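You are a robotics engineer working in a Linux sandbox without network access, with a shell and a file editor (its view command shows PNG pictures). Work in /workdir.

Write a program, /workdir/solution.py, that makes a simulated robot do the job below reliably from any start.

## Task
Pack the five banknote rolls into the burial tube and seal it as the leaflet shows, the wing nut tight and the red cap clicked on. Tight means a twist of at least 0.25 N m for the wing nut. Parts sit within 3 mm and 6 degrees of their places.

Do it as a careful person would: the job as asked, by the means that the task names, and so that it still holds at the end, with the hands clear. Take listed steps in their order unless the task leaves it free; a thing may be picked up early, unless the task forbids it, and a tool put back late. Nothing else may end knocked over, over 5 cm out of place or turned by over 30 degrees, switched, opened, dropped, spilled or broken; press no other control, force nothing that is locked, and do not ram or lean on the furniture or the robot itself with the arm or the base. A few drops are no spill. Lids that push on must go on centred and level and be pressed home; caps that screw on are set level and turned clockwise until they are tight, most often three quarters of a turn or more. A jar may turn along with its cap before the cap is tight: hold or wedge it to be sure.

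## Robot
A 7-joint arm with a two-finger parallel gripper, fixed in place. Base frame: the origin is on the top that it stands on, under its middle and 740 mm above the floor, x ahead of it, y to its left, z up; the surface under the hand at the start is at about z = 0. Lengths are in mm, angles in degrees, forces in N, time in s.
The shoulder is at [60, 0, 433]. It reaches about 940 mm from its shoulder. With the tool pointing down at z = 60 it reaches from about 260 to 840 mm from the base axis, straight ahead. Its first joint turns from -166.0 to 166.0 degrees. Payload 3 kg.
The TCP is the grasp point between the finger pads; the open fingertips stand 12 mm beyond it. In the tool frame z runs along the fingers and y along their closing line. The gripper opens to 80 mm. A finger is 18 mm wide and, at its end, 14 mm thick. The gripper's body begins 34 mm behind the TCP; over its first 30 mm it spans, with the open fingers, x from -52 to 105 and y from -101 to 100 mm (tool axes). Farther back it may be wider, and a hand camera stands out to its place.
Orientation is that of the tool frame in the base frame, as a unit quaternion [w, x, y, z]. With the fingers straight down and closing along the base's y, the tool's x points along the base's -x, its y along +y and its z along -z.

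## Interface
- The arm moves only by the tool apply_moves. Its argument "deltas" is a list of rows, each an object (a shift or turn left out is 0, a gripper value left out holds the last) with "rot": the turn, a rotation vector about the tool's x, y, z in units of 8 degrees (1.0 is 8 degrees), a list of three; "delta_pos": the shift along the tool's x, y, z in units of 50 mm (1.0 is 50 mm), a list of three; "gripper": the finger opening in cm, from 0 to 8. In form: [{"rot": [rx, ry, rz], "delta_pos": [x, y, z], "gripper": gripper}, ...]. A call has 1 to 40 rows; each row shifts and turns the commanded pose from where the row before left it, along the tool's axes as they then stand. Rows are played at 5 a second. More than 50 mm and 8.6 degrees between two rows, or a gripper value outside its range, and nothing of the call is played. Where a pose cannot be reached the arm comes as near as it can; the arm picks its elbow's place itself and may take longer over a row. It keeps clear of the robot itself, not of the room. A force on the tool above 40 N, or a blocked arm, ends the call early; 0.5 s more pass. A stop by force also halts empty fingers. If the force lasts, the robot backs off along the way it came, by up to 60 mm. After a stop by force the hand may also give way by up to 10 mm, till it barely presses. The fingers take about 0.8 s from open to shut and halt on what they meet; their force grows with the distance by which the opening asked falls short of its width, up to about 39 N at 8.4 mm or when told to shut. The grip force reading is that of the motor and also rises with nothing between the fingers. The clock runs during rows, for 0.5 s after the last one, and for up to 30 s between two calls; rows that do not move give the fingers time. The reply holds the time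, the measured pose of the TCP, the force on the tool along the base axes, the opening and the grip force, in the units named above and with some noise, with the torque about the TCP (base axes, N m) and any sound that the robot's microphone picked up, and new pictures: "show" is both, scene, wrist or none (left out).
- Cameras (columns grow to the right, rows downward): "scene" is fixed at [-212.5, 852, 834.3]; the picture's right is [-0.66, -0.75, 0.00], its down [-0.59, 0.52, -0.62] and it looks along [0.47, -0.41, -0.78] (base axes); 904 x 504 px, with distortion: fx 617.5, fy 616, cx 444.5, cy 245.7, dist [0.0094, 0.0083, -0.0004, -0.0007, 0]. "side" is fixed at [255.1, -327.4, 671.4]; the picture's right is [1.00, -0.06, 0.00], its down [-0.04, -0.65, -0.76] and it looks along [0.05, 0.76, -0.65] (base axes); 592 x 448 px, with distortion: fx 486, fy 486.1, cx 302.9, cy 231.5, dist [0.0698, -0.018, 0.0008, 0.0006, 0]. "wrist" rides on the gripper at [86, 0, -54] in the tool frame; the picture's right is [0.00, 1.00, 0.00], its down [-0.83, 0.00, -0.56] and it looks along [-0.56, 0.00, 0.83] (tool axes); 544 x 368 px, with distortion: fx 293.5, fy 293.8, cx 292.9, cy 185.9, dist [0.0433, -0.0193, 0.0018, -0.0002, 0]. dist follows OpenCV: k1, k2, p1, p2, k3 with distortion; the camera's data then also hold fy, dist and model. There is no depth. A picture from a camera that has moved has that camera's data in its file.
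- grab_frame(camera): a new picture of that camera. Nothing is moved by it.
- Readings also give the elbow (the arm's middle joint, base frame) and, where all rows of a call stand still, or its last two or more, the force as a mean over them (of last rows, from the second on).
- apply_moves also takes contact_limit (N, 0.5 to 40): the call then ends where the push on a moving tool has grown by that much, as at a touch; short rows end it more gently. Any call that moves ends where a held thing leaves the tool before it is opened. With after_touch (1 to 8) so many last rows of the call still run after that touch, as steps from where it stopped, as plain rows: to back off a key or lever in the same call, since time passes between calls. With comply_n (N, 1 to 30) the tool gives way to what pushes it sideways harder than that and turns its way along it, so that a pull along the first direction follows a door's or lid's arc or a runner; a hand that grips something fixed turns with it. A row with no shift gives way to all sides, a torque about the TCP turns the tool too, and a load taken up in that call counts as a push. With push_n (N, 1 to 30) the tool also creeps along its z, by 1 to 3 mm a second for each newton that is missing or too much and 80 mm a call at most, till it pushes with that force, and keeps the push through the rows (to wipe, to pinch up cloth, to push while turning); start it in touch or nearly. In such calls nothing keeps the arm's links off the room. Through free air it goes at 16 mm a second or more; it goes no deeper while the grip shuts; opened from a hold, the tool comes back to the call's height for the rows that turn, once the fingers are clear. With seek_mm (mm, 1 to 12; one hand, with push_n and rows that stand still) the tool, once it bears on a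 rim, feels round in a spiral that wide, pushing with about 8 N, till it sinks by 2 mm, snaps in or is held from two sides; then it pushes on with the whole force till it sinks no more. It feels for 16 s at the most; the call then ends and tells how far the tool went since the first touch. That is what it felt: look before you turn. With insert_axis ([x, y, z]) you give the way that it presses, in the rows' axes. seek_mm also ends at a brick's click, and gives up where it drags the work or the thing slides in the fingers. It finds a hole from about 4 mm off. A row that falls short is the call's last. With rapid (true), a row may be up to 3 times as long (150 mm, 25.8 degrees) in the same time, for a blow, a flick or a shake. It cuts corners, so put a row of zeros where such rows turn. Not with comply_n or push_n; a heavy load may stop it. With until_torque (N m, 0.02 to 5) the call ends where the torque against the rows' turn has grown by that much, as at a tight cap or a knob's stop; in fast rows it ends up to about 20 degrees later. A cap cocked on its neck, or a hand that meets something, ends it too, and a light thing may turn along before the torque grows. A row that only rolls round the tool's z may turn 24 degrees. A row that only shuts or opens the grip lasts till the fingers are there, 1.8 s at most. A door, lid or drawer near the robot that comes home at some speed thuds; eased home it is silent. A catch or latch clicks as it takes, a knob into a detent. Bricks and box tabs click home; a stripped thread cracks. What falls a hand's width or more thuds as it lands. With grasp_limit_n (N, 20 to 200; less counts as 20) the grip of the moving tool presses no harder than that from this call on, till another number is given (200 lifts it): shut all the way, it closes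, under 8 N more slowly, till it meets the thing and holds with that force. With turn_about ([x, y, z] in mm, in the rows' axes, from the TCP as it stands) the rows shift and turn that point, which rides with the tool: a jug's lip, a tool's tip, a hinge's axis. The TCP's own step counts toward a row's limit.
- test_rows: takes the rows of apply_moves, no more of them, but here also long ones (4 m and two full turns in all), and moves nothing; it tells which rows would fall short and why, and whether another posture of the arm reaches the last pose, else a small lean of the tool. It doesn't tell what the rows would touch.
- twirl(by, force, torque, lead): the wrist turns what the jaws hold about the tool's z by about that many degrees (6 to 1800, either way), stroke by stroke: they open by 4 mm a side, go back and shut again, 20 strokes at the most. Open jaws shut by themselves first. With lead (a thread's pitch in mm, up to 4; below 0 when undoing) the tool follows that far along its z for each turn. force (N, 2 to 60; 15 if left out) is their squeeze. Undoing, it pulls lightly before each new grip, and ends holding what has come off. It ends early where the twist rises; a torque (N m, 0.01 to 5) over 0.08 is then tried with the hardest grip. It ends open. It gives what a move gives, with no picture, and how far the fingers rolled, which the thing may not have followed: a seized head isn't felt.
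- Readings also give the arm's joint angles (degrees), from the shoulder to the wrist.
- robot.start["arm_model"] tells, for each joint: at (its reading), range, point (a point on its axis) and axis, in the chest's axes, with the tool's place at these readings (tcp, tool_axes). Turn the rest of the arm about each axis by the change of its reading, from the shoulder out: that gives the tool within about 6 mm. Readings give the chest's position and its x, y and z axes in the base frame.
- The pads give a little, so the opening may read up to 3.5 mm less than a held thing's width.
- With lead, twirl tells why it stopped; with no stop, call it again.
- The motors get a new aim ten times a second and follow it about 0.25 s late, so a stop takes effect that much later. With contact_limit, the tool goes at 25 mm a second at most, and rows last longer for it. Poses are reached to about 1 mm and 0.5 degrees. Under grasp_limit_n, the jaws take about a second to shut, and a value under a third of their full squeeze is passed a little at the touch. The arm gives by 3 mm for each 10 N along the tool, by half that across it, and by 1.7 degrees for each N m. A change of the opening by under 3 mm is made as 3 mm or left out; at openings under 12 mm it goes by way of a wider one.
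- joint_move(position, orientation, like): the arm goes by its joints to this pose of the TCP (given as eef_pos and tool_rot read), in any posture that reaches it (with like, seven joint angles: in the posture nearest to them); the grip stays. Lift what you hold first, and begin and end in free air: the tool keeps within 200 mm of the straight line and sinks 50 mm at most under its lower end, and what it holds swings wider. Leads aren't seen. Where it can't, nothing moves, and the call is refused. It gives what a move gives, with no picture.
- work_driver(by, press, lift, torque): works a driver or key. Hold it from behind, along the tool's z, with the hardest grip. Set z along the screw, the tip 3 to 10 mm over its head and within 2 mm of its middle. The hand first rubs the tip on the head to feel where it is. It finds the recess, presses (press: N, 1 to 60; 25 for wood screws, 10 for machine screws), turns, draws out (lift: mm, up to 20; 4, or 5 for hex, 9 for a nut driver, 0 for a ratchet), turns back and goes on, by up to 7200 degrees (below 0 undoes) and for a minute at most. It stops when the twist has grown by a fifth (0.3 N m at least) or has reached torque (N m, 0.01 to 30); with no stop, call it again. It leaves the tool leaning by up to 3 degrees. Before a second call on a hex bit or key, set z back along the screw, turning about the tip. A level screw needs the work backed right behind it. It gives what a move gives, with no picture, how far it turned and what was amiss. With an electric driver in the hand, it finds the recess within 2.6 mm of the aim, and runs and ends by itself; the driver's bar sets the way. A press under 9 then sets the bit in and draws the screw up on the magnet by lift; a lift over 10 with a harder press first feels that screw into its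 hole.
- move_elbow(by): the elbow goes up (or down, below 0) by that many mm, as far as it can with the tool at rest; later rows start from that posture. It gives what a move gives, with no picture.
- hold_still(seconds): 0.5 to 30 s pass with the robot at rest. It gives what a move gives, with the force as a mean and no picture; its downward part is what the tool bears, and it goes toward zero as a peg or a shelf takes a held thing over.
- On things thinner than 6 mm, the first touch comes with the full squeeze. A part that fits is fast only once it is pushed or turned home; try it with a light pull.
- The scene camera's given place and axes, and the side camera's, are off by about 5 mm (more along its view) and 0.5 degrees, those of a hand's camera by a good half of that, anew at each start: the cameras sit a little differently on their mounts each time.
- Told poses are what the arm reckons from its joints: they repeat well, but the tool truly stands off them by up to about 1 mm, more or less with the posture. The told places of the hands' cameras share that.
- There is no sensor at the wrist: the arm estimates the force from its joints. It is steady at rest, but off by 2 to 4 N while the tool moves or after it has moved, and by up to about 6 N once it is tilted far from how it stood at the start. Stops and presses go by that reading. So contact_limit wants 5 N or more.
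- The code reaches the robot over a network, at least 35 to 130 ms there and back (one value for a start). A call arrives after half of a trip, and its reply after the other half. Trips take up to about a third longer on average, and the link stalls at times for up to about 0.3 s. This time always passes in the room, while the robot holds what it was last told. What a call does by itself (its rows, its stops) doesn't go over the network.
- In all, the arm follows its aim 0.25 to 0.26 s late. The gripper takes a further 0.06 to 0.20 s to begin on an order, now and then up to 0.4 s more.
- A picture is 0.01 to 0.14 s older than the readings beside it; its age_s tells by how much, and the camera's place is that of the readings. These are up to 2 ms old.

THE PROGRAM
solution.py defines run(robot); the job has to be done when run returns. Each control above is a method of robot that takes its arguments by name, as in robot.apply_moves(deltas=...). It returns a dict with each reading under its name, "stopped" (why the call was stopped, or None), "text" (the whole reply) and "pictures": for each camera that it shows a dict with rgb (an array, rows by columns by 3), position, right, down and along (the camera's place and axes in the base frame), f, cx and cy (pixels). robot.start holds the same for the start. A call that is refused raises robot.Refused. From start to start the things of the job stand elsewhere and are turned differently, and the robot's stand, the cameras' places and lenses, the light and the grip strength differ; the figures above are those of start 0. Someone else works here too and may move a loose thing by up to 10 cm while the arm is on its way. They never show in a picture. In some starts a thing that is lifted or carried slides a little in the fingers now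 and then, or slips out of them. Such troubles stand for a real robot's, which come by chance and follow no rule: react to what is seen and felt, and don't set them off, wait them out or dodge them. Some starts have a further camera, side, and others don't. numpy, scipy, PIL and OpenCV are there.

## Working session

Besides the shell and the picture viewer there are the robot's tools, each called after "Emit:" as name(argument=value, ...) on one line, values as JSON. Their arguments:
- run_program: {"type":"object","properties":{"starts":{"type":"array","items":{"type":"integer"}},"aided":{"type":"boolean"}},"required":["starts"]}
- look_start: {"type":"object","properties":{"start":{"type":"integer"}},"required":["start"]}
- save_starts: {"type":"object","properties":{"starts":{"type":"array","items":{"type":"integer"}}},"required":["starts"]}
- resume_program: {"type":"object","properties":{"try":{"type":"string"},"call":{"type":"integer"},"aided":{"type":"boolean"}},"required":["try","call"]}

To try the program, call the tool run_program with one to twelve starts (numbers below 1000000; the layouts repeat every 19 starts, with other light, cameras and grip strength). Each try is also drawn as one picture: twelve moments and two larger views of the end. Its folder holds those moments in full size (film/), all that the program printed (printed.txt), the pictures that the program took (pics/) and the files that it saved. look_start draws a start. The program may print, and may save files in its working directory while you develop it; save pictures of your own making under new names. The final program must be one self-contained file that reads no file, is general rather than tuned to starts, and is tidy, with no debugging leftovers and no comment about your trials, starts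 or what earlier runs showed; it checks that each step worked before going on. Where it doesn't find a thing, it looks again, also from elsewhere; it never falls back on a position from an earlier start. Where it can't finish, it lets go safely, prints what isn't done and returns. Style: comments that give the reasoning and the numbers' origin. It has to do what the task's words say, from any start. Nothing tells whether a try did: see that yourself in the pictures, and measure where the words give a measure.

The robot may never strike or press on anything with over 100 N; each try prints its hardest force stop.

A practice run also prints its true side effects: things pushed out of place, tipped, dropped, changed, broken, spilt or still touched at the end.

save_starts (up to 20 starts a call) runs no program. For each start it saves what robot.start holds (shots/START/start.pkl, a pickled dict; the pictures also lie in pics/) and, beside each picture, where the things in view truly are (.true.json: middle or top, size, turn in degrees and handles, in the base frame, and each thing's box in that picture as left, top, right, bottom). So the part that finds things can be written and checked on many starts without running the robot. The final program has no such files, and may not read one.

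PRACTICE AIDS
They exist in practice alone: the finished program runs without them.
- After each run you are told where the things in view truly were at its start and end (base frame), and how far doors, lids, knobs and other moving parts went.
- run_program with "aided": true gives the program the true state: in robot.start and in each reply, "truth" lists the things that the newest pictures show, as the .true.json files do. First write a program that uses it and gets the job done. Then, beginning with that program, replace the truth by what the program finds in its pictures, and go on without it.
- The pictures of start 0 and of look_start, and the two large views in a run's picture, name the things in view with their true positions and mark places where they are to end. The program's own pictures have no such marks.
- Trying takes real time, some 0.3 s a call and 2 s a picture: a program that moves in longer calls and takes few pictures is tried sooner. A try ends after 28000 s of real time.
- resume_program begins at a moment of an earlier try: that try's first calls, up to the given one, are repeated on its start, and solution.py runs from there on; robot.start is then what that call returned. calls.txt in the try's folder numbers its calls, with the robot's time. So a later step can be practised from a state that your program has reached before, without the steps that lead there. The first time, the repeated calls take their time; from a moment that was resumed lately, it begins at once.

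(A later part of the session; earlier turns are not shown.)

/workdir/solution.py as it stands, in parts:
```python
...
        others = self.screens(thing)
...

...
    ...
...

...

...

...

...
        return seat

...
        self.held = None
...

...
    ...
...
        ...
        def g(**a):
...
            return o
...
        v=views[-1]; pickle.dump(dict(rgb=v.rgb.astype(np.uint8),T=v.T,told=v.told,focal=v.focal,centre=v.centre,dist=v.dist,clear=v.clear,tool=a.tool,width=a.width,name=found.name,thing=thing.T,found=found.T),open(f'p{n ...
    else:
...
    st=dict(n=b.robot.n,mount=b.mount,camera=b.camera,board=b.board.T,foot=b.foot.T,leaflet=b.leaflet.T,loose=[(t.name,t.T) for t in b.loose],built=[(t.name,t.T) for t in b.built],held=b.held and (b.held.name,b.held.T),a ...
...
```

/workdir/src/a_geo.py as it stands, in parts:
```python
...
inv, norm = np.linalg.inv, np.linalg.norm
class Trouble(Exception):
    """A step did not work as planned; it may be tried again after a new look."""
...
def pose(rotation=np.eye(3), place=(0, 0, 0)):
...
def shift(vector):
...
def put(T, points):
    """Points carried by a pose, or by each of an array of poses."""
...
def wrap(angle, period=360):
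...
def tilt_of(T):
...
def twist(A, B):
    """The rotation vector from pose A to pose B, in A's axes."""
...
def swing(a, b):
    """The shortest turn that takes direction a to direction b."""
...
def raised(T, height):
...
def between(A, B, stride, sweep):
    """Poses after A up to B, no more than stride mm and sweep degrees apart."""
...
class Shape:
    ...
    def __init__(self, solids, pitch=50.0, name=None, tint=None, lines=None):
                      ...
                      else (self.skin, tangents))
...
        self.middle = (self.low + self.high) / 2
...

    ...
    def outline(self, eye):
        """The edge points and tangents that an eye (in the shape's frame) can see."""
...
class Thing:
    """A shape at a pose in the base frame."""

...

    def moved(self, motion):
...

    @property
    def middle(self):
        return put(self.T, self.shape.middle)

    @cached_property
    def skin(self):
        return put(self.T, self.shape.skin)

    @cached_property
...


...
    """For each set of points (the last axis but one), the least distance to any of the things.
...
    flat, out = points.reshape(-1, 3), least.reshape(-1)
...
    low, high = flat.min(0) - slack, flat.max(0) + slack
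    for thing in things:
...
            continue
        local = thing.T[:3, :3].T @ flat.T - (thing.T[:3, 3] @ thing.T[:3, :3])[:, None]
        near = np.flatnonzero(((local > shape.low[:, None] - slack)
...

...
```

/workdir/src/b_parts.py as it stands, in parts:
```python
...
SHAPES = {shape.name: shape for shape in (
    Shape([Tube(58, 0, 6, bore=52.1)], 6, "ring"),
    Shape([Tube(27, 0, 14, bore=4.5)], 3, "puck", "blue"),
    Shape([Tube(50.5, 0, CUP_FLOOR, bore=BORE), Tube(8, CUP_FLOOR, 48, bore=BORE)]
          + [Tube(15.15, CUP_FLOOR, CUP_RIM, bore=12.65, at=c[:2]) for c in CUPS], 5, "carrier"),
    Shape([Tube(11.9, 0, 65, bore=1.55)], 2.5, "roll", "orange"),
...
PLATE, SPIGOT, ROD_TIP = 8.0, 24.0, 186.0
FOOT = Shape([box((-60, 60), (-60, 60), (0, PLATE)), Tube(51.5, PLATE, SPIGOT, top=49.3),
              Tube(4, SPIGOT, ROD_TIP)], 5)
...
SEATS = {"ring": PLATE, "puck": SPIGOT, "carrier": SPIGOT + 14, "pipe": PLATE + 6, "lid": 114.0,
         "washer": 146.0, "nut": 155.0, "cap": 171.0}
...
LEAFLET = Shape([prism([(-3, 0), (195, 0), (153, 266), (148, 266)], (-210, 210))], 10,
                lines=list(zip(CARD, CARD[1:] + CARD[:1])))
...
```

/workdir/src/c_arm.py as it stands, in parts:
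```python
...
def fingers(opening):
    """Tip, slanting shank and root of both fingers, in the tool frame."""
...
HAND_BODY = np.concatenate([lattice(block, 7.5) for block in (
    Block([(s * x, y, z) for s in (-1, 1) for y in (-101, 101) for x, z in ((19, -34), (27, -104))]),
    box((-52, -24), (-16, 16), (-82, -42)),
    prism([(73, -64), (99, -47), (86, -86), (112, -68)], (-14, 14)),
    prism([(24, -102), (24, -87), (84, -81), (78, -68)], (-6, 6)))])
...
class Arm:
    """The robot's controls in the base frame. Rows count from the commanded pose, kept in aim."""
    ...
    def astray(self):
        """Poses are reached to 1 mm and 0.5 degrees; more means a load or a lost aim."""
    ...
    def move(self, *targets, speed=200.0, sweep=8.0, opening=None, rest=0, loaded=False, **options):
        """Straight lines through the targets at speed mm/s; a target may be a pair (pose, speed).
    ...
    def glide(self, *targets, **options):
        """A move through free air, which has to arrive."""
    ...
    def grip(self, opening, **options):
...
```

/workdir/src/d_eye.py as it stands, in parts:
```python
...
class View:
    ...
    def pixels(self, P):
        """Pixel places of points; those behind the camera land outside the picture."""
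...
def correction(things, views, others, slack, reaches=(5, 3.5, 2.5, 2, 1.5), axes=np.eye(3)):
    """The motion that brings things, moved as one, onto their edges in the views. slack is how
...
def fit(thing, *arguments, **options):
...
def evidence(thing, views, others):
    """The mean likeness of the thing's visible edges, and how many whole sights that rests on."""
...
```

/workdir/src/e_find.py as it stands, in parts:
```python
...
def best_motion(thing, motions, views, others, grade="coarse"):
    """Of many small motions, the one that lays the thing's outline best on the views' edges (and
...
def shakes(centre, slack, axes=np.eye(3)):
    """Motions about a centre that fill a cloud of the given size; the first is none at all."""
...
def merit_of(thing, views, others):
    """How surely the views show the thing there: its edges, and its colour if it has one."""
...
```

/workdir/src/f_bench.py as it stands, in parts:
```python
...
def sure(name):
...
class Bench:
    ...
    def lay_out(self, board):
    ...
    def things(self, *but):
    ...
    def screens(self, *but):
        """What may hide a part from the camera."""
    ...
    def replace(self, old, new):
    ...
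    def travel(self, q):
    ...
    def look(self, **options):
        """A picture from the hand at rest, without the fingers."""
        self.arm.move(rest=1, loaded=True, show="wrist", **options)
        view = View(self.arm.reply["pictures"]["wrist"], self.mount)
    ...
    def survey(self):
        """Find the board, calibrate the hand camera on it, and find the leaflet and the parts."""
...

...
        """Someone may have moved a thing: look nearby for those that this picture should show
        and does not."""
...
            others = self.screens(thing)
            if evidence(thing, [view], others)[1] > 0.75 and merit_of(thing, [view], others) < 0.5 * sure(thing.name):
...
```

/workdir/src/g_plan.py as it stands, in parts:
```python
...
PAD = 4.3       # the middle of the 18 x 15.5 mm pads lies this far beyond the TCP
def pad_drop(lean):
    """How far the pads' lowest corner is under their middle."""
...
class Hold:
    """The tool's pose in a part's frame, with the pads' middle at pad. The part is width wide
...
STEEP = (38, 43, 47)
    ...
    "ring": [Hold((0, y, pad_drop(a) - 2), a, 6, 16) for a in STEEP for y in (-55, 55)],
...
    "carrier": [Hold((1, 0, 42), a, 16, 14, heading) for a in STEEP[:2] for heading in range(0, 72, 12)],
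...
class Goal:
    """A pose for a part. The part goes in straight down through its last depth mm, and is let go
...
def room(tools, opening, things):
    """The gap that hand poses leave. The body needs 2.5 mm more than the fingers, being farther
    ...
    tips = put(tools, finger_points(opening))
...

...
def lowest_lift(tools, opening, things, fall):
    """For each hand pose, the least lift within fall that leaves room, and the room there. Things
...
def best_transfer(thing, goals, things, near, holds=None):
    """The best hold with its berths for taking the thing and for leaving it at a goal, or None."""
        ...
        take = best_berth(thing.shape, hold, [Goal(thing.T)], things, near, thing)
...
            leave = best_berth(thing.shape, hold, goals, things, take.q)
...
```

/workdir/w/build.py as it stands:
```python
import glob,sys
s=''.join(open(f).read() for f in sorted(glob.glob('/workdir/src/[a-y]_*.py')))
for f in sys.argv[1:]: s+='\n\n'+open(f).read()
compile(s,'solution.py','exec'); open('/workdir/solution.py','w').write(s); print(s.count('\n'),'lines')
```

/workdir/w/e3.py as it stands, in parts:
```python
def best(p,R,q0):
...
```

```bash
cd /workdir; python3 - <<'E'
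s=open('src/a_geo.py').read()
s=s.replace('''FAR = 40.0      # gaps wider than this are of no interest


def gap(points, things, radii=0.0):
    """For each set of points (the last axis but one), the least distance to any of the things."""
    least = np.full(points.shape[:-1], FAR) + radii
    flat, out = points.reshape(-1, 3), least.reshape(-1)
    slack = FAR + np.max(radii)
''','''def gap(points, things, radii=0.0, far=40.0):
    """For each set of points (the last axis but one), the least distance to any of the things.
    Gaps wider than far are of no interest."""
    least = np.full(points.shape[:-1], far) + radii
    flat, out = points.reshape(-1, 3), least.reshape(-1)
    slack = far + np.max(radii)
''')
s=s.replace('''        if norm(middle - np.clip(middle, low, high)) > shape.radius:
            continue
''','''        if (thing.bounds[0] > high).any() or (thing.bounds[1] < low).any():
            continue
''').replace("        shape, middle = thing.shape, thing.middle\n","        shape = thing.shape\n")
s=s.replace('''    @property
    def skin(self):
        return put(self.T, self.shape.skin)
''','''    @cached_property
    def skin(self):
        return put(self.T, self.shape.skin)

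    @cached_property
    def bounds(self):
        corners = put(self.T, list(itertools.product(*zip(self.shape.low, self.shape.high))))
        return corners.min(0), corners.max(0)
''')
s=s.replace('''        self.low, self.high = self.skin.min(0), self.skin.max(0)
''','''        extent = np.concatenate([self.skin] + [s.corners for s in solids if isinstance(s, Block)])
        self.low, self.high = extent.min(0), extent.max(0)
''').replace("self.radius = norm(self.skin - self.middle, axis=1).max()","self.radius = norm(extent - self.middle, axis=1).max()")
open('src/a_geo.py','w').write(s)
s=open('src/g_plan.py').read()
s=s.replace('''    return np.min([gap(put(tools, HAND_BODY), things) - 2.5, gap(tips, floors) * 3,
                   gap(tips, [t for t in things if t not in floors])], axis=0)''','''    return np.min([gap(put(tools, HAND_BODY), things, far=8) - 2.5, gap(tips, floors, far=2) * 3,
                   gap(tips, [t for t in things if t not in floors], far=6)], axis=0)''')
s=s.replace('''    "puck": [Hold((2, 0, pad_drop(a) + 2), a, 54, 16) for a in STEEP],''','''    "puck": [Hold((2, 0, pad_drop(a) + z), a, 54, 14, cost=4 * z) for a in STEEP for z in (2, 5)],''')
s=s.replace('''        if take and (best is None or hold.cost + take.cost < best[0]):''','''        if take and (best is None or hold.cost + take.cost + 15 < best[0]):''')
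open('src/g_plan.py','w').write(s)
E
cat > src/h_hand.py <<'E'

# ---------------------------------------------------------------------------------------------
# Taking parts and putting them down

# The squeeze in N: gentle for paper and for the thin cap, the gripper's full force for the rest.
SQUEEZE = {"roll": 26, "cap": 26}


class Hands(Bench):
    def relocated(self, thing, views):
        """The thing as fresh pictures show it, close to where it was thought to be."""
        others = self.screens(thing)
        flat = min(abs(wrap(tilt_of(thing.T), 90)), 90) < 0.5
        slack = np.array([2, 2, 0, 0, 0, 5] if flat else [2, 2, 1, 4, 4, 5])
        found = thing
        if thing.shape.radius < 30:
            for size in (1, 0.4):
                found = best_motion(found, shakes(found.middle, size * slack), views, others, "fine")[1]
        found = fit(found, views, others, 1.5 * slack, (2, 1.5) if thing.shape.radius < 30 else (5, 3.5, 2.5, 1.5))
        merit, sights = merit_of(found, views[-1:], others), evidence(found, views[-1:], others)[1]
        self.trace("relocated", thing=thing, found=found, views=views, merit=merit, sights=sights)
        if sights > 0.25 and merit < 0.6 * sure(thing.name):
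            raise Trouble(f"the {thing.name} is not where it was")
        return self.replace(thing, found)

    def take(self, thing, hold, berth):
        """Go over the thing, look again from two heights, grip it and lift it."""
        arm = self.arm
        self.travel(berth.q)
        views = [self.look(opening=80)]
        self.review(views[0], thing)
        thing = self.relocated(thing, views)
        above = raised(thing.T @ berth.turned_by @ hold.T, 60)
        if arm.aim[2, 3] > above[2, 3] + 30:
            wide = room(np.array(between(above, arm.aim, 20, 10)), 80, self.things()).min() > 3
            arm.glide(above, opening=80 if wide else hold.width + hold.spare)
            views.append(self.look())
            self.review(views[-1], thing)
            thing = self.relocated(thing, views)
        tool = thing.T @ berth.turned_by @ hold.T
        way = np.array(between(arm.aim, tool, 10, 10))
        if room(way, hold.width + hold.spare, self.things(thing)).min() < 0.3:
            raise Trouble(f"there is no room to take the {thing.name}")
        arm.glide(raised(tool, min(30, arm.aim[2, 3] - tool[2, 3])), opening=hold.width + hold.spare, speed=60)
        stopped = arm.move(tool, speed=25, contact_limit=8)
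        self.trace("at grasp", stopped=stopped, goal=tool)
        if stopped and norm(arm.tool[:3, 3] - tool[:3, 3]) > 2:
            raise Trouble(f"the fingers met something on the way to the {thing.name}")
        arm.grip(0, grasp_limit_n=SQUEEZE.get(thing.name, 200))
        self.trace("gripped")
        self.check_grip(thing.name, hold)
        self.loose.remove(thing)
        self.held = Thing(thing.shape, inv(hold.T))
        top = raised(arm.aim, berth.top[2, 3] - arm.aim[2, 3])
        arm.glide((raised(arm.aim, 12), 40), top, speed=150, loaded=True)
        self.trace("lifted")
        self.check_grip(thing.name, hold)

    def check_grip(self, name, hold):
        """The pads give and have grooves, so the opening may read up to 3.5 mm too little."""
        if not max(0.5, hold.width - 5) < self.arm.width < hold.width + 3:
            raise Trouble(f"the {name} is not between the fingers (opening {self.arm.width} mm)")

    def study_load(self, view):
        """Measure how the part sits in the fingers. The jaws centre and square it; it can slide
        along the pads and swivel about their closing line."""
        tool = self.arm.tool
        thing, pad = self.held.moved(tool), put(tool, Z * PAD)
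        found = best_motion(thing, shakes(pad, [3, 0.5, 3, 1, 5, 1], tool[:3, :3]), [view], [])[1]
        found = max((fit(t, [view], [], [3, 1.5, 3, 2, 5, 2], (6, 4, 3, 2, 1.5), tool[:3, :3]) for t in (thing, found)),
                    key=lambda t: merit_of(t, [view], []))
        merit = merit_of(found, [view], [])
        self.trace("in hand", thing=thing, found=found, views=[view], merit=merit)
        if merit < 0.15:
            raise Trouble(f"the {thing.name} is not seen in the hand")
        self.held = found.moved(inv(tool))

    def stack_error(self, view):
        """Where this picture shows the foot and what is built on it, as a motion from where they
        are thought to be. It takes up the arm's own error in this posture."""
        group = [self.foot, self.frame] + self.built
        motion = correction(group, [view], self.screens(*group), [2, 2, 0.5, 0.1, 0.1, 0.3], (4, 3, 2, 1.5))
        self.trace("stack", thing=self.foot, found=self.foot.moved(motion), views=[view], group=[t.moved(motion) for t in group])
        return motion

    def tool_for(self, T, like):
        """The hand pose that has the held part at T (up to its turn about z), heading as in like."""
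        now = like @ self.held.T
        upright = swing(now[:3, 2], T[:3, 2]) @ pose(now[:3, :3])
        return pose(upright[:3, :3], T[:3, 3]) @ inv(self.held.T)

    def bring(self, hold, berth):
        """Carry the part over its goal on the stack; returns the hand pose that would seat it."""
        self.travel(berth.q)
        self.check_grip(self.held.name, hold)
        view = self.look()
        self.study_load(view)
        seat = self.tool_for(self.stack_error(view) @ berth.goal.T, berth.tool)
        self.arm.glide(raised(seat, max(berth.top[2, 3] - seat[2, 3], berth.goal.depth + 10)), speed=120)
        self.arm.glide(raised(seat, berth.goal.depth + 6), speed=150)
        return seat

    def let_go(self, hold, top):
        """Open just enough, and leave straight up."""
        self.arm.grip(hold.width + 8)
        self.held = None
        self.arm.aim = self.arm.tool if self.arm.astray() else self.arm.aim
        self.arm.glide((raised(self.arm.aim, 16), 40), raised(self.arm.aim, max(20, top[2, 3] - self.arm.aim[2, 3])))

    def trace(self, *what, **data):
        pass

E
python3 - <<'E'
s=open('/workdir/src/f_bench.py').read()
s=s.replace('''    def review(self, view):''','''    def review(self, view, *but):''').replace("        for thing in list(self.loose):\n","        for thing in [t for t in self.loose if t not in but]:\n")
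s=s.replace('''        self.arm.move(rest=1, loaded=True, show="wrist", **options)''','''        self.arm.move(rest=1, loaded=True, show="wrist", **options)''')
open('/workdir/src/f_bench.py','w').write(s)
E
cat > w/dev.py <<'E'
import pickle, os, time
np.set_printoptions(precision=1, suppress=True, linewidth=200)
class Count:
    def __init__(s, r, n=0): s.r=r; s.n=n; s.start=r.start; s.Refused=r.Refused; s.heard=[]
    def __getattr__(s, k):
        f=getattr(s.r,k)
        def g(**a):
            s.n+=1; o=f(**a)
            t=[l for l in o['text'].split('\n') if any(w in l.lower() for w in('sound','heard','thud','click','crack'))]
            if t: print(f'   #{s.n} SOUND',t)
            if o.get('stopped'): print(f'   #{s.n} STOP {k}:',o['stopped'][:170])
            return o
        return g
def _draw(view,things,others,zoom,label,size=300):
    im=(255*(view.rgb[:,:,::-1]/255.)**.75).astype(np.uint8)
    u=view.pixels(zoom.skin).clip(0,view.size); m=(u.min(0)+u.max(0))/2; s=size/2/((u.max(0)-u.min(0)).max()/2+12); o=size/2-s*m
    im=cv2.warpAffine(im,np.array([[s,0,o[0]],[0,s,o[1]]]),(size,size),flags=cv2.INTER_CUBIC)
    for t in things:
        for p in view.pixels(view.outline(t,[x for x in things if x is not t]+others)[0])*s+o: cv2.circle(im,(int(p[0]*16),int(p[1]*16)),10,(0,255,255) if t.shape.tint in('red','orange') else (0,0,255),-1,cv2.LINE_AA,4)
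    cv2.putText(im,label,(3,14),0,.45,(255,255,0),1); return im
def _trace(self,what,thing=None,found=None,views=None,group=None,goal=None,**d):
    a=self.arm; n=self.robot.n; s=f"#{n} {a.reply['clock']:.0f}s {what}"
    if found is not None:
        s+=f" {found.name} d{found.middle-thing.middle} r{thing.T[:3,:3]@twist(thing.T,found.T)}"
        cv2.imwrite(f'v{n:03d}_{what.replace(" ","")}.png',_draw(views[-1],group or [found],[],found,f'{n} {what} {found.name}'))
        v=views[-1]; pickle.dump(dict(rgb=v.rgb.astype(np.uint8),T=v.T,told=v.told,focal=v.focal,centre=v.centre,dist=v.dist,clear=v.clear,tool=a.tool,width=a.width,name=found.name,thing=thing.T,found=found.T),open(f'p{n:03d}_{what.replace(" ","")}.pkl','wb'))
    else:
        s+=f" p{a.tool[:3,3]} w{a.width} g{a.reply['grasp_force']} F{a.force}"
        if goal is not None: s+=f" off{a.tool[:3,3]-goal[:3,3]}"
    print(s,' '.join(f'{k}={round(v,2) if isinstance(v,float) else v}' for k,v in d.items() if v is not None and k!='stopped'))
Hands.trace=_trace
def save(b,tag):
    st=dict(n=b.robot.n,mount=b.mount,camera=b.camera,board=b.board.T,foot=b.foot.T,leaflet=b.leaflet.T,loose=[(t.name,t.T) for t in b.loose],built=[(t.name,t.T) for t in b.built],held=b.held and (b.held.name,b.held.T),aim=b.arm.aim)
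    pickle.dump(st,open(f'state{b.robot.n:03d}.pkl','wb')); print(f'== {tag} at call {b.robot.n}')
def restore(cls,robot,st):
    b=cls.__new__(cls); b.robot=Count(robot,st['n']); b.arm=Arm(b.robot); A=np.array
    b.mount,b.camera=A(st['mount']),A(st['camera']); b.lay_out(A(st['board'])); b.foot=Thing(FOOT,A(st['foot'])); b.leaflet=Thing(LEAFLET,A(st['leaflet']))
    b.loose,b.built=([Thing(SHAPES[n],A(T)) for n,T in st[k]] for k in('loose','built')); b.held=st['held'] and Thing(SHAPES[st['held'][0]],A(st['held'][1])); b.arm.aim=A(st['aim'])
    return b
E
cat > w/d2.py <<'E'
def onrod(b,name,fall):
    th=[t for t in b.loose if t.name==name][0]
    goals=[Goal(b.foot.T@shift(Z*SEATS[name]),ROD_TIP-SEATS[name],(0,fall),peek=True)]
    h,a,l=best_transfer(th,goals,b.things(th),b.arm.q); print(name,'lean',h.lean,'costs',round(a.cost),round(l.cost),'fall',round((l.tool@inv(h.T))[2,3]-l.goal.T[2,3]))
    b.take(th,h,a); seat=b.bring(h,l)
    lift=lowest_lift(seat[None],h.width+8,b.things(),l.goal.fall)[0][0]
    st=b.arm.move(raised(seat,l.goal.depth-12),speed=15,contact_limit=6); b.trace('entered',goal=seat)
    if not st:
        st=b.arm.move(raised(seat,lift),speed=25,contact_limit=10,loaded=True); b.trace('down',goal=seat,lift=lift)
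    if st and b.arm.tool[2,3]>seat[2,3]+lift+8: b.look(); raise Trouble('blocked')
    b.let_go(h,l.top); v=b.look(opening=80)
    t=Thing(th.shape,l.goal.T); D=b.stack_error(v); t=t.moved(D); f=fit(t,[v],b.screens(),[1.5,1.5,6,3,3,5]); b.trace('placed',thing=t,found=f,views=[v],merit=merit_of(f,[v],b.screens()))
    b.built.append(f.moved(inv(D))); save(b,name)
def run(robot):
    b=Hands(Count(robot)); b.survey(); print([(t.name,t.middle.round().tolist()) for t in b.loose]); save(b,'survey')
    for n,f in(('ring',25),('puck',80),('carrier',30)): onrod(b,n,f)
E
python3 w/build.py w/dev.py w/d2.py
```

```text
1527 lines
```

Emit:
run_program(starts=[11])

```text
start 11: the program crashed; ended at 60 s after 24 calls; force stops 0; side effects: none; picture: runs/008_start11/film.png
truly, at the start (base frame, mm): seal ring middle [388.0, 160.0, 17.0], turned -90.0 degrees; drying puck middle [218.0, 70.0, 15.0], turned -90.0 degrees; roll carrier middle [240.0, 170.0, 32.0], turned -90.0 degrees; orange banknote roll middle [405.0, 346.0, 41.0], turned -45.0 degrees; orange banknote roll middle [277.0, 340.0, 41.0], turned -144.0 degrees; orange banknote roll middle [323.0, 327.0, 41.0], turned -176.0 degrees; orange banknote roll middle [512.0, 259.0, 12.0], turned 90.0 degrees; orange banknote roll middle [244.0, 395.0, 12.0], turned 178.0 degrees; drain pipe middle [388.0, -160.0, 63.0], turned -90.0 degrees; tube lid middle [240.0, -175.0, 24.0], turned -90.0 degrees; sealing washer middle [207.0, -297.0, 13.0], turned -179.0 degrees; wing nut middle [370.0, -327.0, 19.0], turned 2.0 degrees; rod cap middle [186.0, -336.0, 16.0], turned 24.0 degrees; burial tube leaflet middle [583.0, 0.0, 133.0], turned -90.0 degrees; tube foot middle [348.0, 0.0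, 101.0], turned -90.0 degrees; green parts board middle [318.0, 0.0, 8.0], turned -90.0 degrees
truly, at the end (base frame, mm): seal ring middle [373.0, 158.0, 17.0], turned -90.0 degrees; drying puck middle [218.0, 70.0, 15.0], turned -90.0 degrees; roll carrier middle [240.0, 170.0, 32.0], turned -90.0 degrees; orange banknote roll middle [405.0, 346.0, 41.0], turned -45.0 degrees; orange banknote roll middle [277.0, 340.0, 41.0], turned -144.0 degrees; orange banknote roll middle [323.0, 327.0, 41.0], turned -176.0 degrees; orange banknote roll middle [512.0, 259.0, 12.0], turned 90.0 degrees; orange banknote roll middle [244.0, 395.0, 12.0], turned 178.0 degrees; drain pipe middle [388.0, -160.0, 63.0], turned -90.0 degrees; tube lid middle [240.0, -175.0, 24.0], turned -90.0 degrees; sealing washer middle [207.0, -297.0, 13.0], turned -179.0 degrees; wing nut middle [370.0, -327.0, 19.0], turned 2.0 degrees; rod cap middle [186.0, -337.0, 15.0], turned -65.0 degrees; tube foot middle [348.0, 0.0, 101.0], turned -90.0 degrees; green parts board middle [318.0, 0.0, 8.0], turned -90.0 degrees; burial tube leaflet middle [583.0, 0.0, 133.0], turned -90.0 degrees
[('pipe', [389.0, -160.0, 63.0]), ('lid', [240.0, -176.0, 24.0]), ('carrier', [241.0, 170.0, 32.0]), ('ring', [388.0, 160.0, 17.0]), ('puck', [219.0, 70.0, 15.0]), ('roll', [323.0, 327.0, 41.0]), ('roll', [244.0, 395.0, 12.0]), ('roll', [277.0, 340.0, 41.0]), ('roll', [405.0, 346.0, 41.0]), ('roll', [512.0, 259.0, 12.0]), ('cap', [184.0, -338.0, 16.0]), ('washer', [208.0, -298.0, 13.0]), ('nut', [371.0, -328.0, 19.0])]
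== survey at call 16
ring lean 43 costs 17 20 fall 20
#18 52s relocated ring d[-0.1  1.1  0. ] r[-0.  0.  0.] merit=0.47 sights=0.85
#20 54s relocated ring d[-0.2  0.1  0. ] r[ 0. -0.  0.] merit=0.46 sights=0.71
#22 57s at grasp p[334.5 172.7  27.4] w22.4 g0.0 F[ 0.5  0.3 -0.3] off[ 0.  -0.6  0.2] 
#23 58s gripped p[334.6 172.7  27.4] w4.9 g26.9 F[ 0.7  0.4 -0.1] 
   #24 STOP apply_moves: stopped in row 6: the held thing left the tool; the commanded pose is now the measured one
Traceback (most recent call last):
  File "solution.py", line 1527, in run
    for n,f in(('ring',25),('puck',80),('carrier',30)): onrod(b,n,f)
                                                        ~~~~~^^^^^^^
  File "solution.py", line 1516, in onrod
    b.take(th,h,a); seat=b.bring(h,l)
    ~~~~~~^^^^^^^^
  File "solution.py", line 1411, in take
    arm.glide((raised(arm.aim, 12), 40), top, speed=150, loaded=True)
    ~~~~~~~~~^^^^^^^^^^^^^^^^^^^^^^^^^^^^^^^^^^^^^^^^^^^^^^^^^^^^^^^^
  File "solution.py", line 609, in glide
    raise Trouble(f"the hand did not arrive ({stopped})")
<run_path>.Trouble: the hand did not arrive (stopped in row 6: the held thing left the tool; the commanded pose is now the measured one)
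```

```bash
cd /workdir; ls; ls src w runs; wc -l src/*; cat src/a_geo.py
```

```text
pics
runs
shots
solution.py
src
start0
w
runs:
002_start4
003_start4
004_start4
005_start4
006_start3
006_start5
006_start7
007_start1
007_start16
007_start17
007_start3
007_start4
007_start6
008_start11

src:
a_geo.py
b_parts.py
c_arm.py
d_eye.py
e_find.py
f_bench.py
g_plan.py
h_hand.py

w:
base.py
build.py
cam.py
d1.py
d2.py
dev.py
e1.py
e2.py
e3.py
e4.py
kin.py
l0.png
l1.png
l2.png
l3.png
lib.py
m.png
m2.png
meas.py
mos.py
sc0.png
sc12.png
sc16.png
sc4.png
sc8.png
t1.py
t2.py
t3.py
t4.py
t5.py
t6.py
t7.py
t8.py
t9.py
tr.py
  291 src/a_geo.py
   54 src/b_parts.py
  284 src/c_arm.py
  204 src/d_eye.py
  189 src/e_find.py
  194 src/f_bench.py
  140 src/g_plan.py
  112 src/h_hand.py
 1468 total
"""Pack five banknote rolls into the burial tube and seal it, in the leaflet's order:
seal ring, drying puck, roll carrier, rolls, pipe, lid, washer, wing nut, red cap.

Every part is a small solid model. The models are fitted to the edges in the hand camera's
pictures, and the same models keep the hand and the arm clear of things. Sizes of parts and of
the hand were measured in close pictures. Units: mm, degrees, N; poses are 4 x 4 matrices.
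"""
import itertools
from functools import cached_property, lru_cache

import cv2
import numpy as np
from scipy.spatial import ConvexHull
from scipy.spatial.transform import Rotation

X, Y, Z = np.eye(3)
inv, norm = np.linalg.inv, np.linalg.norm


class Trouble(Exception):
    """A step did not work as planned; it may be tried again after a new look."""


# ---------------------------------------------------------------------------------------------
# Poses

def pose(rotation=np.eye(3), place=(0, 0, 0)):
    T = np.eye(4)
    T[:3, :3], T[:3, 3] = rotation, place
    return T


def shift(vector):
    return pose(place=vector)


def turn(vector):
    """The pose of a rotation vector in degrees."""
    return pose(Rotation.from_rotvec(vector, degrees=True).as_matrix())


def spin(axis, angle):
    """Rotation matrices about a coordinate axis (0, 1 or 2), for any array of angles."""
    c, s = np.cos(np.radians(angle)), np.sin(np.radians(angle))
    i, j = (axis + 1) % 3, (axis + 2) % 3
    R = np.zeros(np.shape(angle) + (3, 3))
    R[..., axis, axis], R[..., i, i], R[..., j, j], R[..., j, i], R[..., i, j] = 1, c, c, s, -s
    return R


def put(T, points):
    """Points carried by a pose, or by each of an array of poses."""
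    points = np.asarray(points, float)
    if T.ndim == 2:
        return points @ T[:3, :3].T + T[:3, 3]
    return points @ np.swapaxes(T[..., :3, :3], -1, -2) + T[..., None, :3, 3]


def unit(v):
    return v / (norm(v, axis=-1, keepdims=True) + 1e-9)


def wrap(angle, period=360):
    return (angle + period / 2) % period - period / 2


def heading_of(v):
    return np.degrees(np.arctan2(v[1], v[0]))


def tilt_of(T):
    return np.degrees(np.arccos(np.clip(T[2, 2], -1, 1)))


def twist(A, B):
    """The rotation vector from pose A to pose B, in A's axes."""
    return Rotation.from_matrix(A[:3, :3].T @ B[:3, :3]).as_rotvec(degrees=True)


def swing(a, b):
    """The shortest turn that takes direction a to direction b."""
    axis = np.cross(a, b)
    return turn(unit(axis) * np.degrees(np.arctan2(norm(axis), np.dot(a, b))))


def about(point, T):
    """The motion T made about a point instead of the origin."""
    return shift(point) @ T @ shift(-np.asarray(point))


def raised(T, height):
    return shift(Z * height) @ T


def between(A, B, stride, sweep):
    """Poses after A up to B, no more than stride mm and sweep degrees apart."""
    way, bend = B[:3, 3] - A[:3, 3], twist(A, B)
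    count = max(1, int(np.ceil(max(norm(way) / stride, norm(bend) / sweep) - 1e-6)))
    return [shift(way * k / count) @ A @ turn(bend * k / count) for k in range(1, count + 1)]


def stance(heading, lean=0.0):
    """A tool pose with the fingers down. The hand camera looks toward the heading; with lean
    above 0 the hand leans that way, which lifts the camera's side."""
    return pose(spin(2, heading) @ spin(1, lean) @ np.diag([-1.0, 1.0, -1.0]))


# ---------------------------------------------------------------------------------------------
# Solids

def line_points(a, b, pitch):
    """Points along a line, short of its ends, with their tangents."""
    a, b = np.asarray(a, float), np.asarray(b, float)
    count = max(1, int(norm(b - a) / pitch))
    return a + np.outer((np.arange(count) + 0.5) / count, b - a), np.tile(unit(b - a), (count, 1))


class Tube:
    """A rod, ring or cone along z: radius below (and on top), from z0 to z1, with a bore."""

    def __init__(self, radius, z0, z1, bore=0.0, top=None, at=(0.0, 0.0)):
        self.radius, self.z0, self.z1, self.bore, self.at = radius, z0, z1, bore, np.array(at)
        self.slope = 0.0 if top is None else (top - radius) / (z1 - z0)

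    def radius_at(self, z):
        return self.radius + self.slope * (z - self.z0)

    def distance(self, P):
        rho, z = np.hypot(P[..., 0] - self.at[0], P[..., 1] - self.at[1]), P[..., 2]
        side = rho - (self.radius_at(np.clip(z, self.z0, self.z1)) if self.slope else self.radius)
        if self.bore:
            side = np.maximum(side, self.bore - rho)
        end = np.maximum(self.z0 - z, z - self.z1)
        return np.where((side > 0) & (end > 0), np.hypot(side, end), np.maximum(side, end))

    def blocks(self, P, D, grow):
        """Whether the lines from P to P + D pass through the solid, grown by so much."""
        p, d = P[:, :2] - self.at, D[:, :2]
        a, b = (d * d).sum(1) + 1e-9, (p * d).sum(1)
        radius = min(self.radius, self.radius_at(self.z1)) + grow
        half = np.sqrt(np.maximum(b * b - a * ((p * p).sum(1) - radius ** 2), 0))
        ends = (np.array([[self.z0 - grow], [self.z1 + grow]]) - P[:, 2]) / (D[:, 2] + 1e-9)
        first = np.maximum(np.maximum((-b - half) / a, ends.min(0)), 0)
        last = np.minimum(np.minimum((-b + half) / a, ends.max(0)), 1)
        widest = np.maximum(norm(p + d * first[:, None], axis=1), norm(p + d * last[:, None], axis=1))
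        return (first < last) & (widest > (self.bore and self.bore - grow))

    def creases(self, pitch):
        for z in (self.z0, self.z1):
            for r in filter(None, (self.radius_at(z), self.bore)):
                a = np.linspace(0, 2 * np.pi, max(12, int(2 * np.pi * r / pitch)), endpoint=False)
                out = np.c_[np.cos(a), np.sin(a), 0 * a]
                yield np.r_[self.at, z] + r * out, np.cross(Z, out)

    def limbs(self, eye, pitch):
        """The two lines where the round side turns away from the eye."""
        off = eye[:2] - self.at
        cosine = self.radius_at(eye[2]) / (norm(off) + 1e-9)
        if abs(cosine) < 1:
            for a in np.arctan2(off[1], off[0]) + np.arccos(cosine) * np.array([1, -1]):
                out = np.array([np.cos(a), np.sin(a)])
                ends = [np.r_[self.at + out * self.radius_at(z), z] for z in (self.z0, self.z1)]
                yield line_points(*ends, pitch)


class Block:
    """The convex solid round some corners. Its distance errs on the near side."""

    def __init__(self, corners):
        self.corners = np.array(corners, float)
        self.planes = np.unique(ConvexHull(self.corners).equations.round(4) + 0.0, axis=0)

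    def distance(self, P):
        flat = self.planes[:, :3] @ P.reshape(-1, 3).T + self.planes[:, 3:]
        return flat.max(0).reshape(P.shape[:-1])

    def blocks(self, P, D, grow):
        outside, rate = self.planes[:, :3] @ P.T + self.planes[:, 3:] - grow, self.planes[:, :3] @ D.T + 1e-9
        meets = -outside / rate
        return np.where(rate < 0, meets, 0).max(0, initial=0) < np.where(rate > 0, meets, 1).min(0, initial=1)

    def creases(self, pitch):
        on = np.abs(self.corners @ self.planes[:, :3].T + self.planes[:, 3]) < 0.1
        for i, j in itertools.combinations(range(len(on)), 2):
            if (on[i] & on[j]).sum() >= 2:
                yield line_points(self.corners[i], self.corners[j], pitch)

    def limbs(self, eye, pitch):
        return ()


def box(xs, ys, zs):
    return Block(list(itertools.product(xs, ys, zs)))


def prism(outline, ys):
    """An outline of (x, z) points drawn out along y."""
    return Block([(x, y, z) for x, z in outline for y in ys])


def rectangle(half_x, half_y, z, x=0.0, y=0.0):
    corners = [(x + i * half_x, y + j * half_y, z) for i, j in ((1, 1), (-1, 1), (-1, -1), (1, -1))]
    return list(zip(corners, corners[1:] + corners[:1]))


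def joined(pieces):
    return tuple(np.concatenate(column) for column in zip(*pieces))


class Shape:
    """Solids that move as one. pitch is the spacing of their edge points, tint their colour;
    lines, if given, are the only edges that pictures are searched for."""

    def __init__(self, solids, pitch=50.0, name=None, tint=None, lines=None):
        self.solids, self.pitch, self.name, self.tint = solids, pitch, name, tint
        self.skin, tangents = joined(piece for s in solids for piece in s.creases(pitch))
        self.drawn = lines is not None
        self.edges = (joined(line_points(a, b, pitch) for a, b in lines) if self.drawn
                      else (self.skin, tangents))
        extent = np.concatenate([self.skin] + [s.corners for s in solids if isinstance(s, Block)])
        self.low, self.high = extent.min(0), extent.max(0)
        self.middle = (self.low + self.high) / 2
        self.radius = norm(extent - self.middle, axis=1).max()

    def distance(self, P):
        return np.min([s.distance(P) for s in self.solids], axis=0)

    def blocks(self, P, eye, grow=-0.15):
        return np.any([s.blocks(P, eye - P, grow) for s in self.solids], axis=0)

    def outline(self, eye):
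        """The edge points and tangents that an eye (in the shape's frame) can see."""
        if self.drawn:
            return self.edges
        P, T = joined([self.edges] + [p for s in self.solids for p in s.limbs(eye, self.pitch)])
        keep = ~self.blocks(P, eye) & (norm(np.cross(unit(eye - P), T), axis=1) > 0.3)
        return P[keep], T[keep]


class Thing:
    """A shape at a pose in the base frame."""

    def __init__(self, shape, T):
        self.shape, self.T, self.name = shape, T, shape.name

    def moved(self, motion):
        return Thing(self.shape, motion @ self.T)

    @property
    def middle(self):
        return put(self.T, self.shape.middle)

    @cached_property
    def skin(self):
        return put(self.T, self.shape.skin)

    @cached_property
    def bounds(self):
        corners = put(self.T, list(itertools.product(*zip(self.shape.low, self.shape.high))))
        return corners.min(0), corners.max(0)


def gap(points, things, radii=0.0, far=40.0):
    """For each set of points (the last axis but one), the least distance to any of the things.
    Gaps wider than far are of no interest."""
    least = np.full(points.shape[:-1], far) + radii
    flat, out = points.reshape(-1, 3), least.reshape(-1)
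    slack = far + np.max(radii)
    low, high = flat.min(0) - slack, flat.max(0) + slack
    for thing in things:
        shape = thing.shape
        if (thing.bounds[0] > high).any() or (thing.bounds[1] < low).any():
            continue
        local = thing.T[:3, :3].T @ flat.T - (thing.T[:3, 3] @ thing.T[:3, :3])[:, None]
        near = np.flatnonzero(((local > shape.low[:, None] - slack)
                               & (local < shape.high[:, None] + slack)).all(0))
        if len(near):
            out[near] = np.minimum(out[near], shape.distance(local[:, near].T))
    return (least - radii).min(-1)


def hidden(points, eye, things, grow=-0.15):
    """Which points lie behind any of the things, as seen from the eye."""
    out, rays = np.zeros(len(points), bool), unit(points - eye)
    for thing in things:
        near = np.flatnonzero(norm(np.cross(rays, thing.middle - eye), axis=1) < thing.shape.radius + grow + 1)
        if len(near):
            back = inv(thing.T)
            out[near] |= thing.shape.blocks(put(back, points[near]), put(back, eye), grow)
    return out
```

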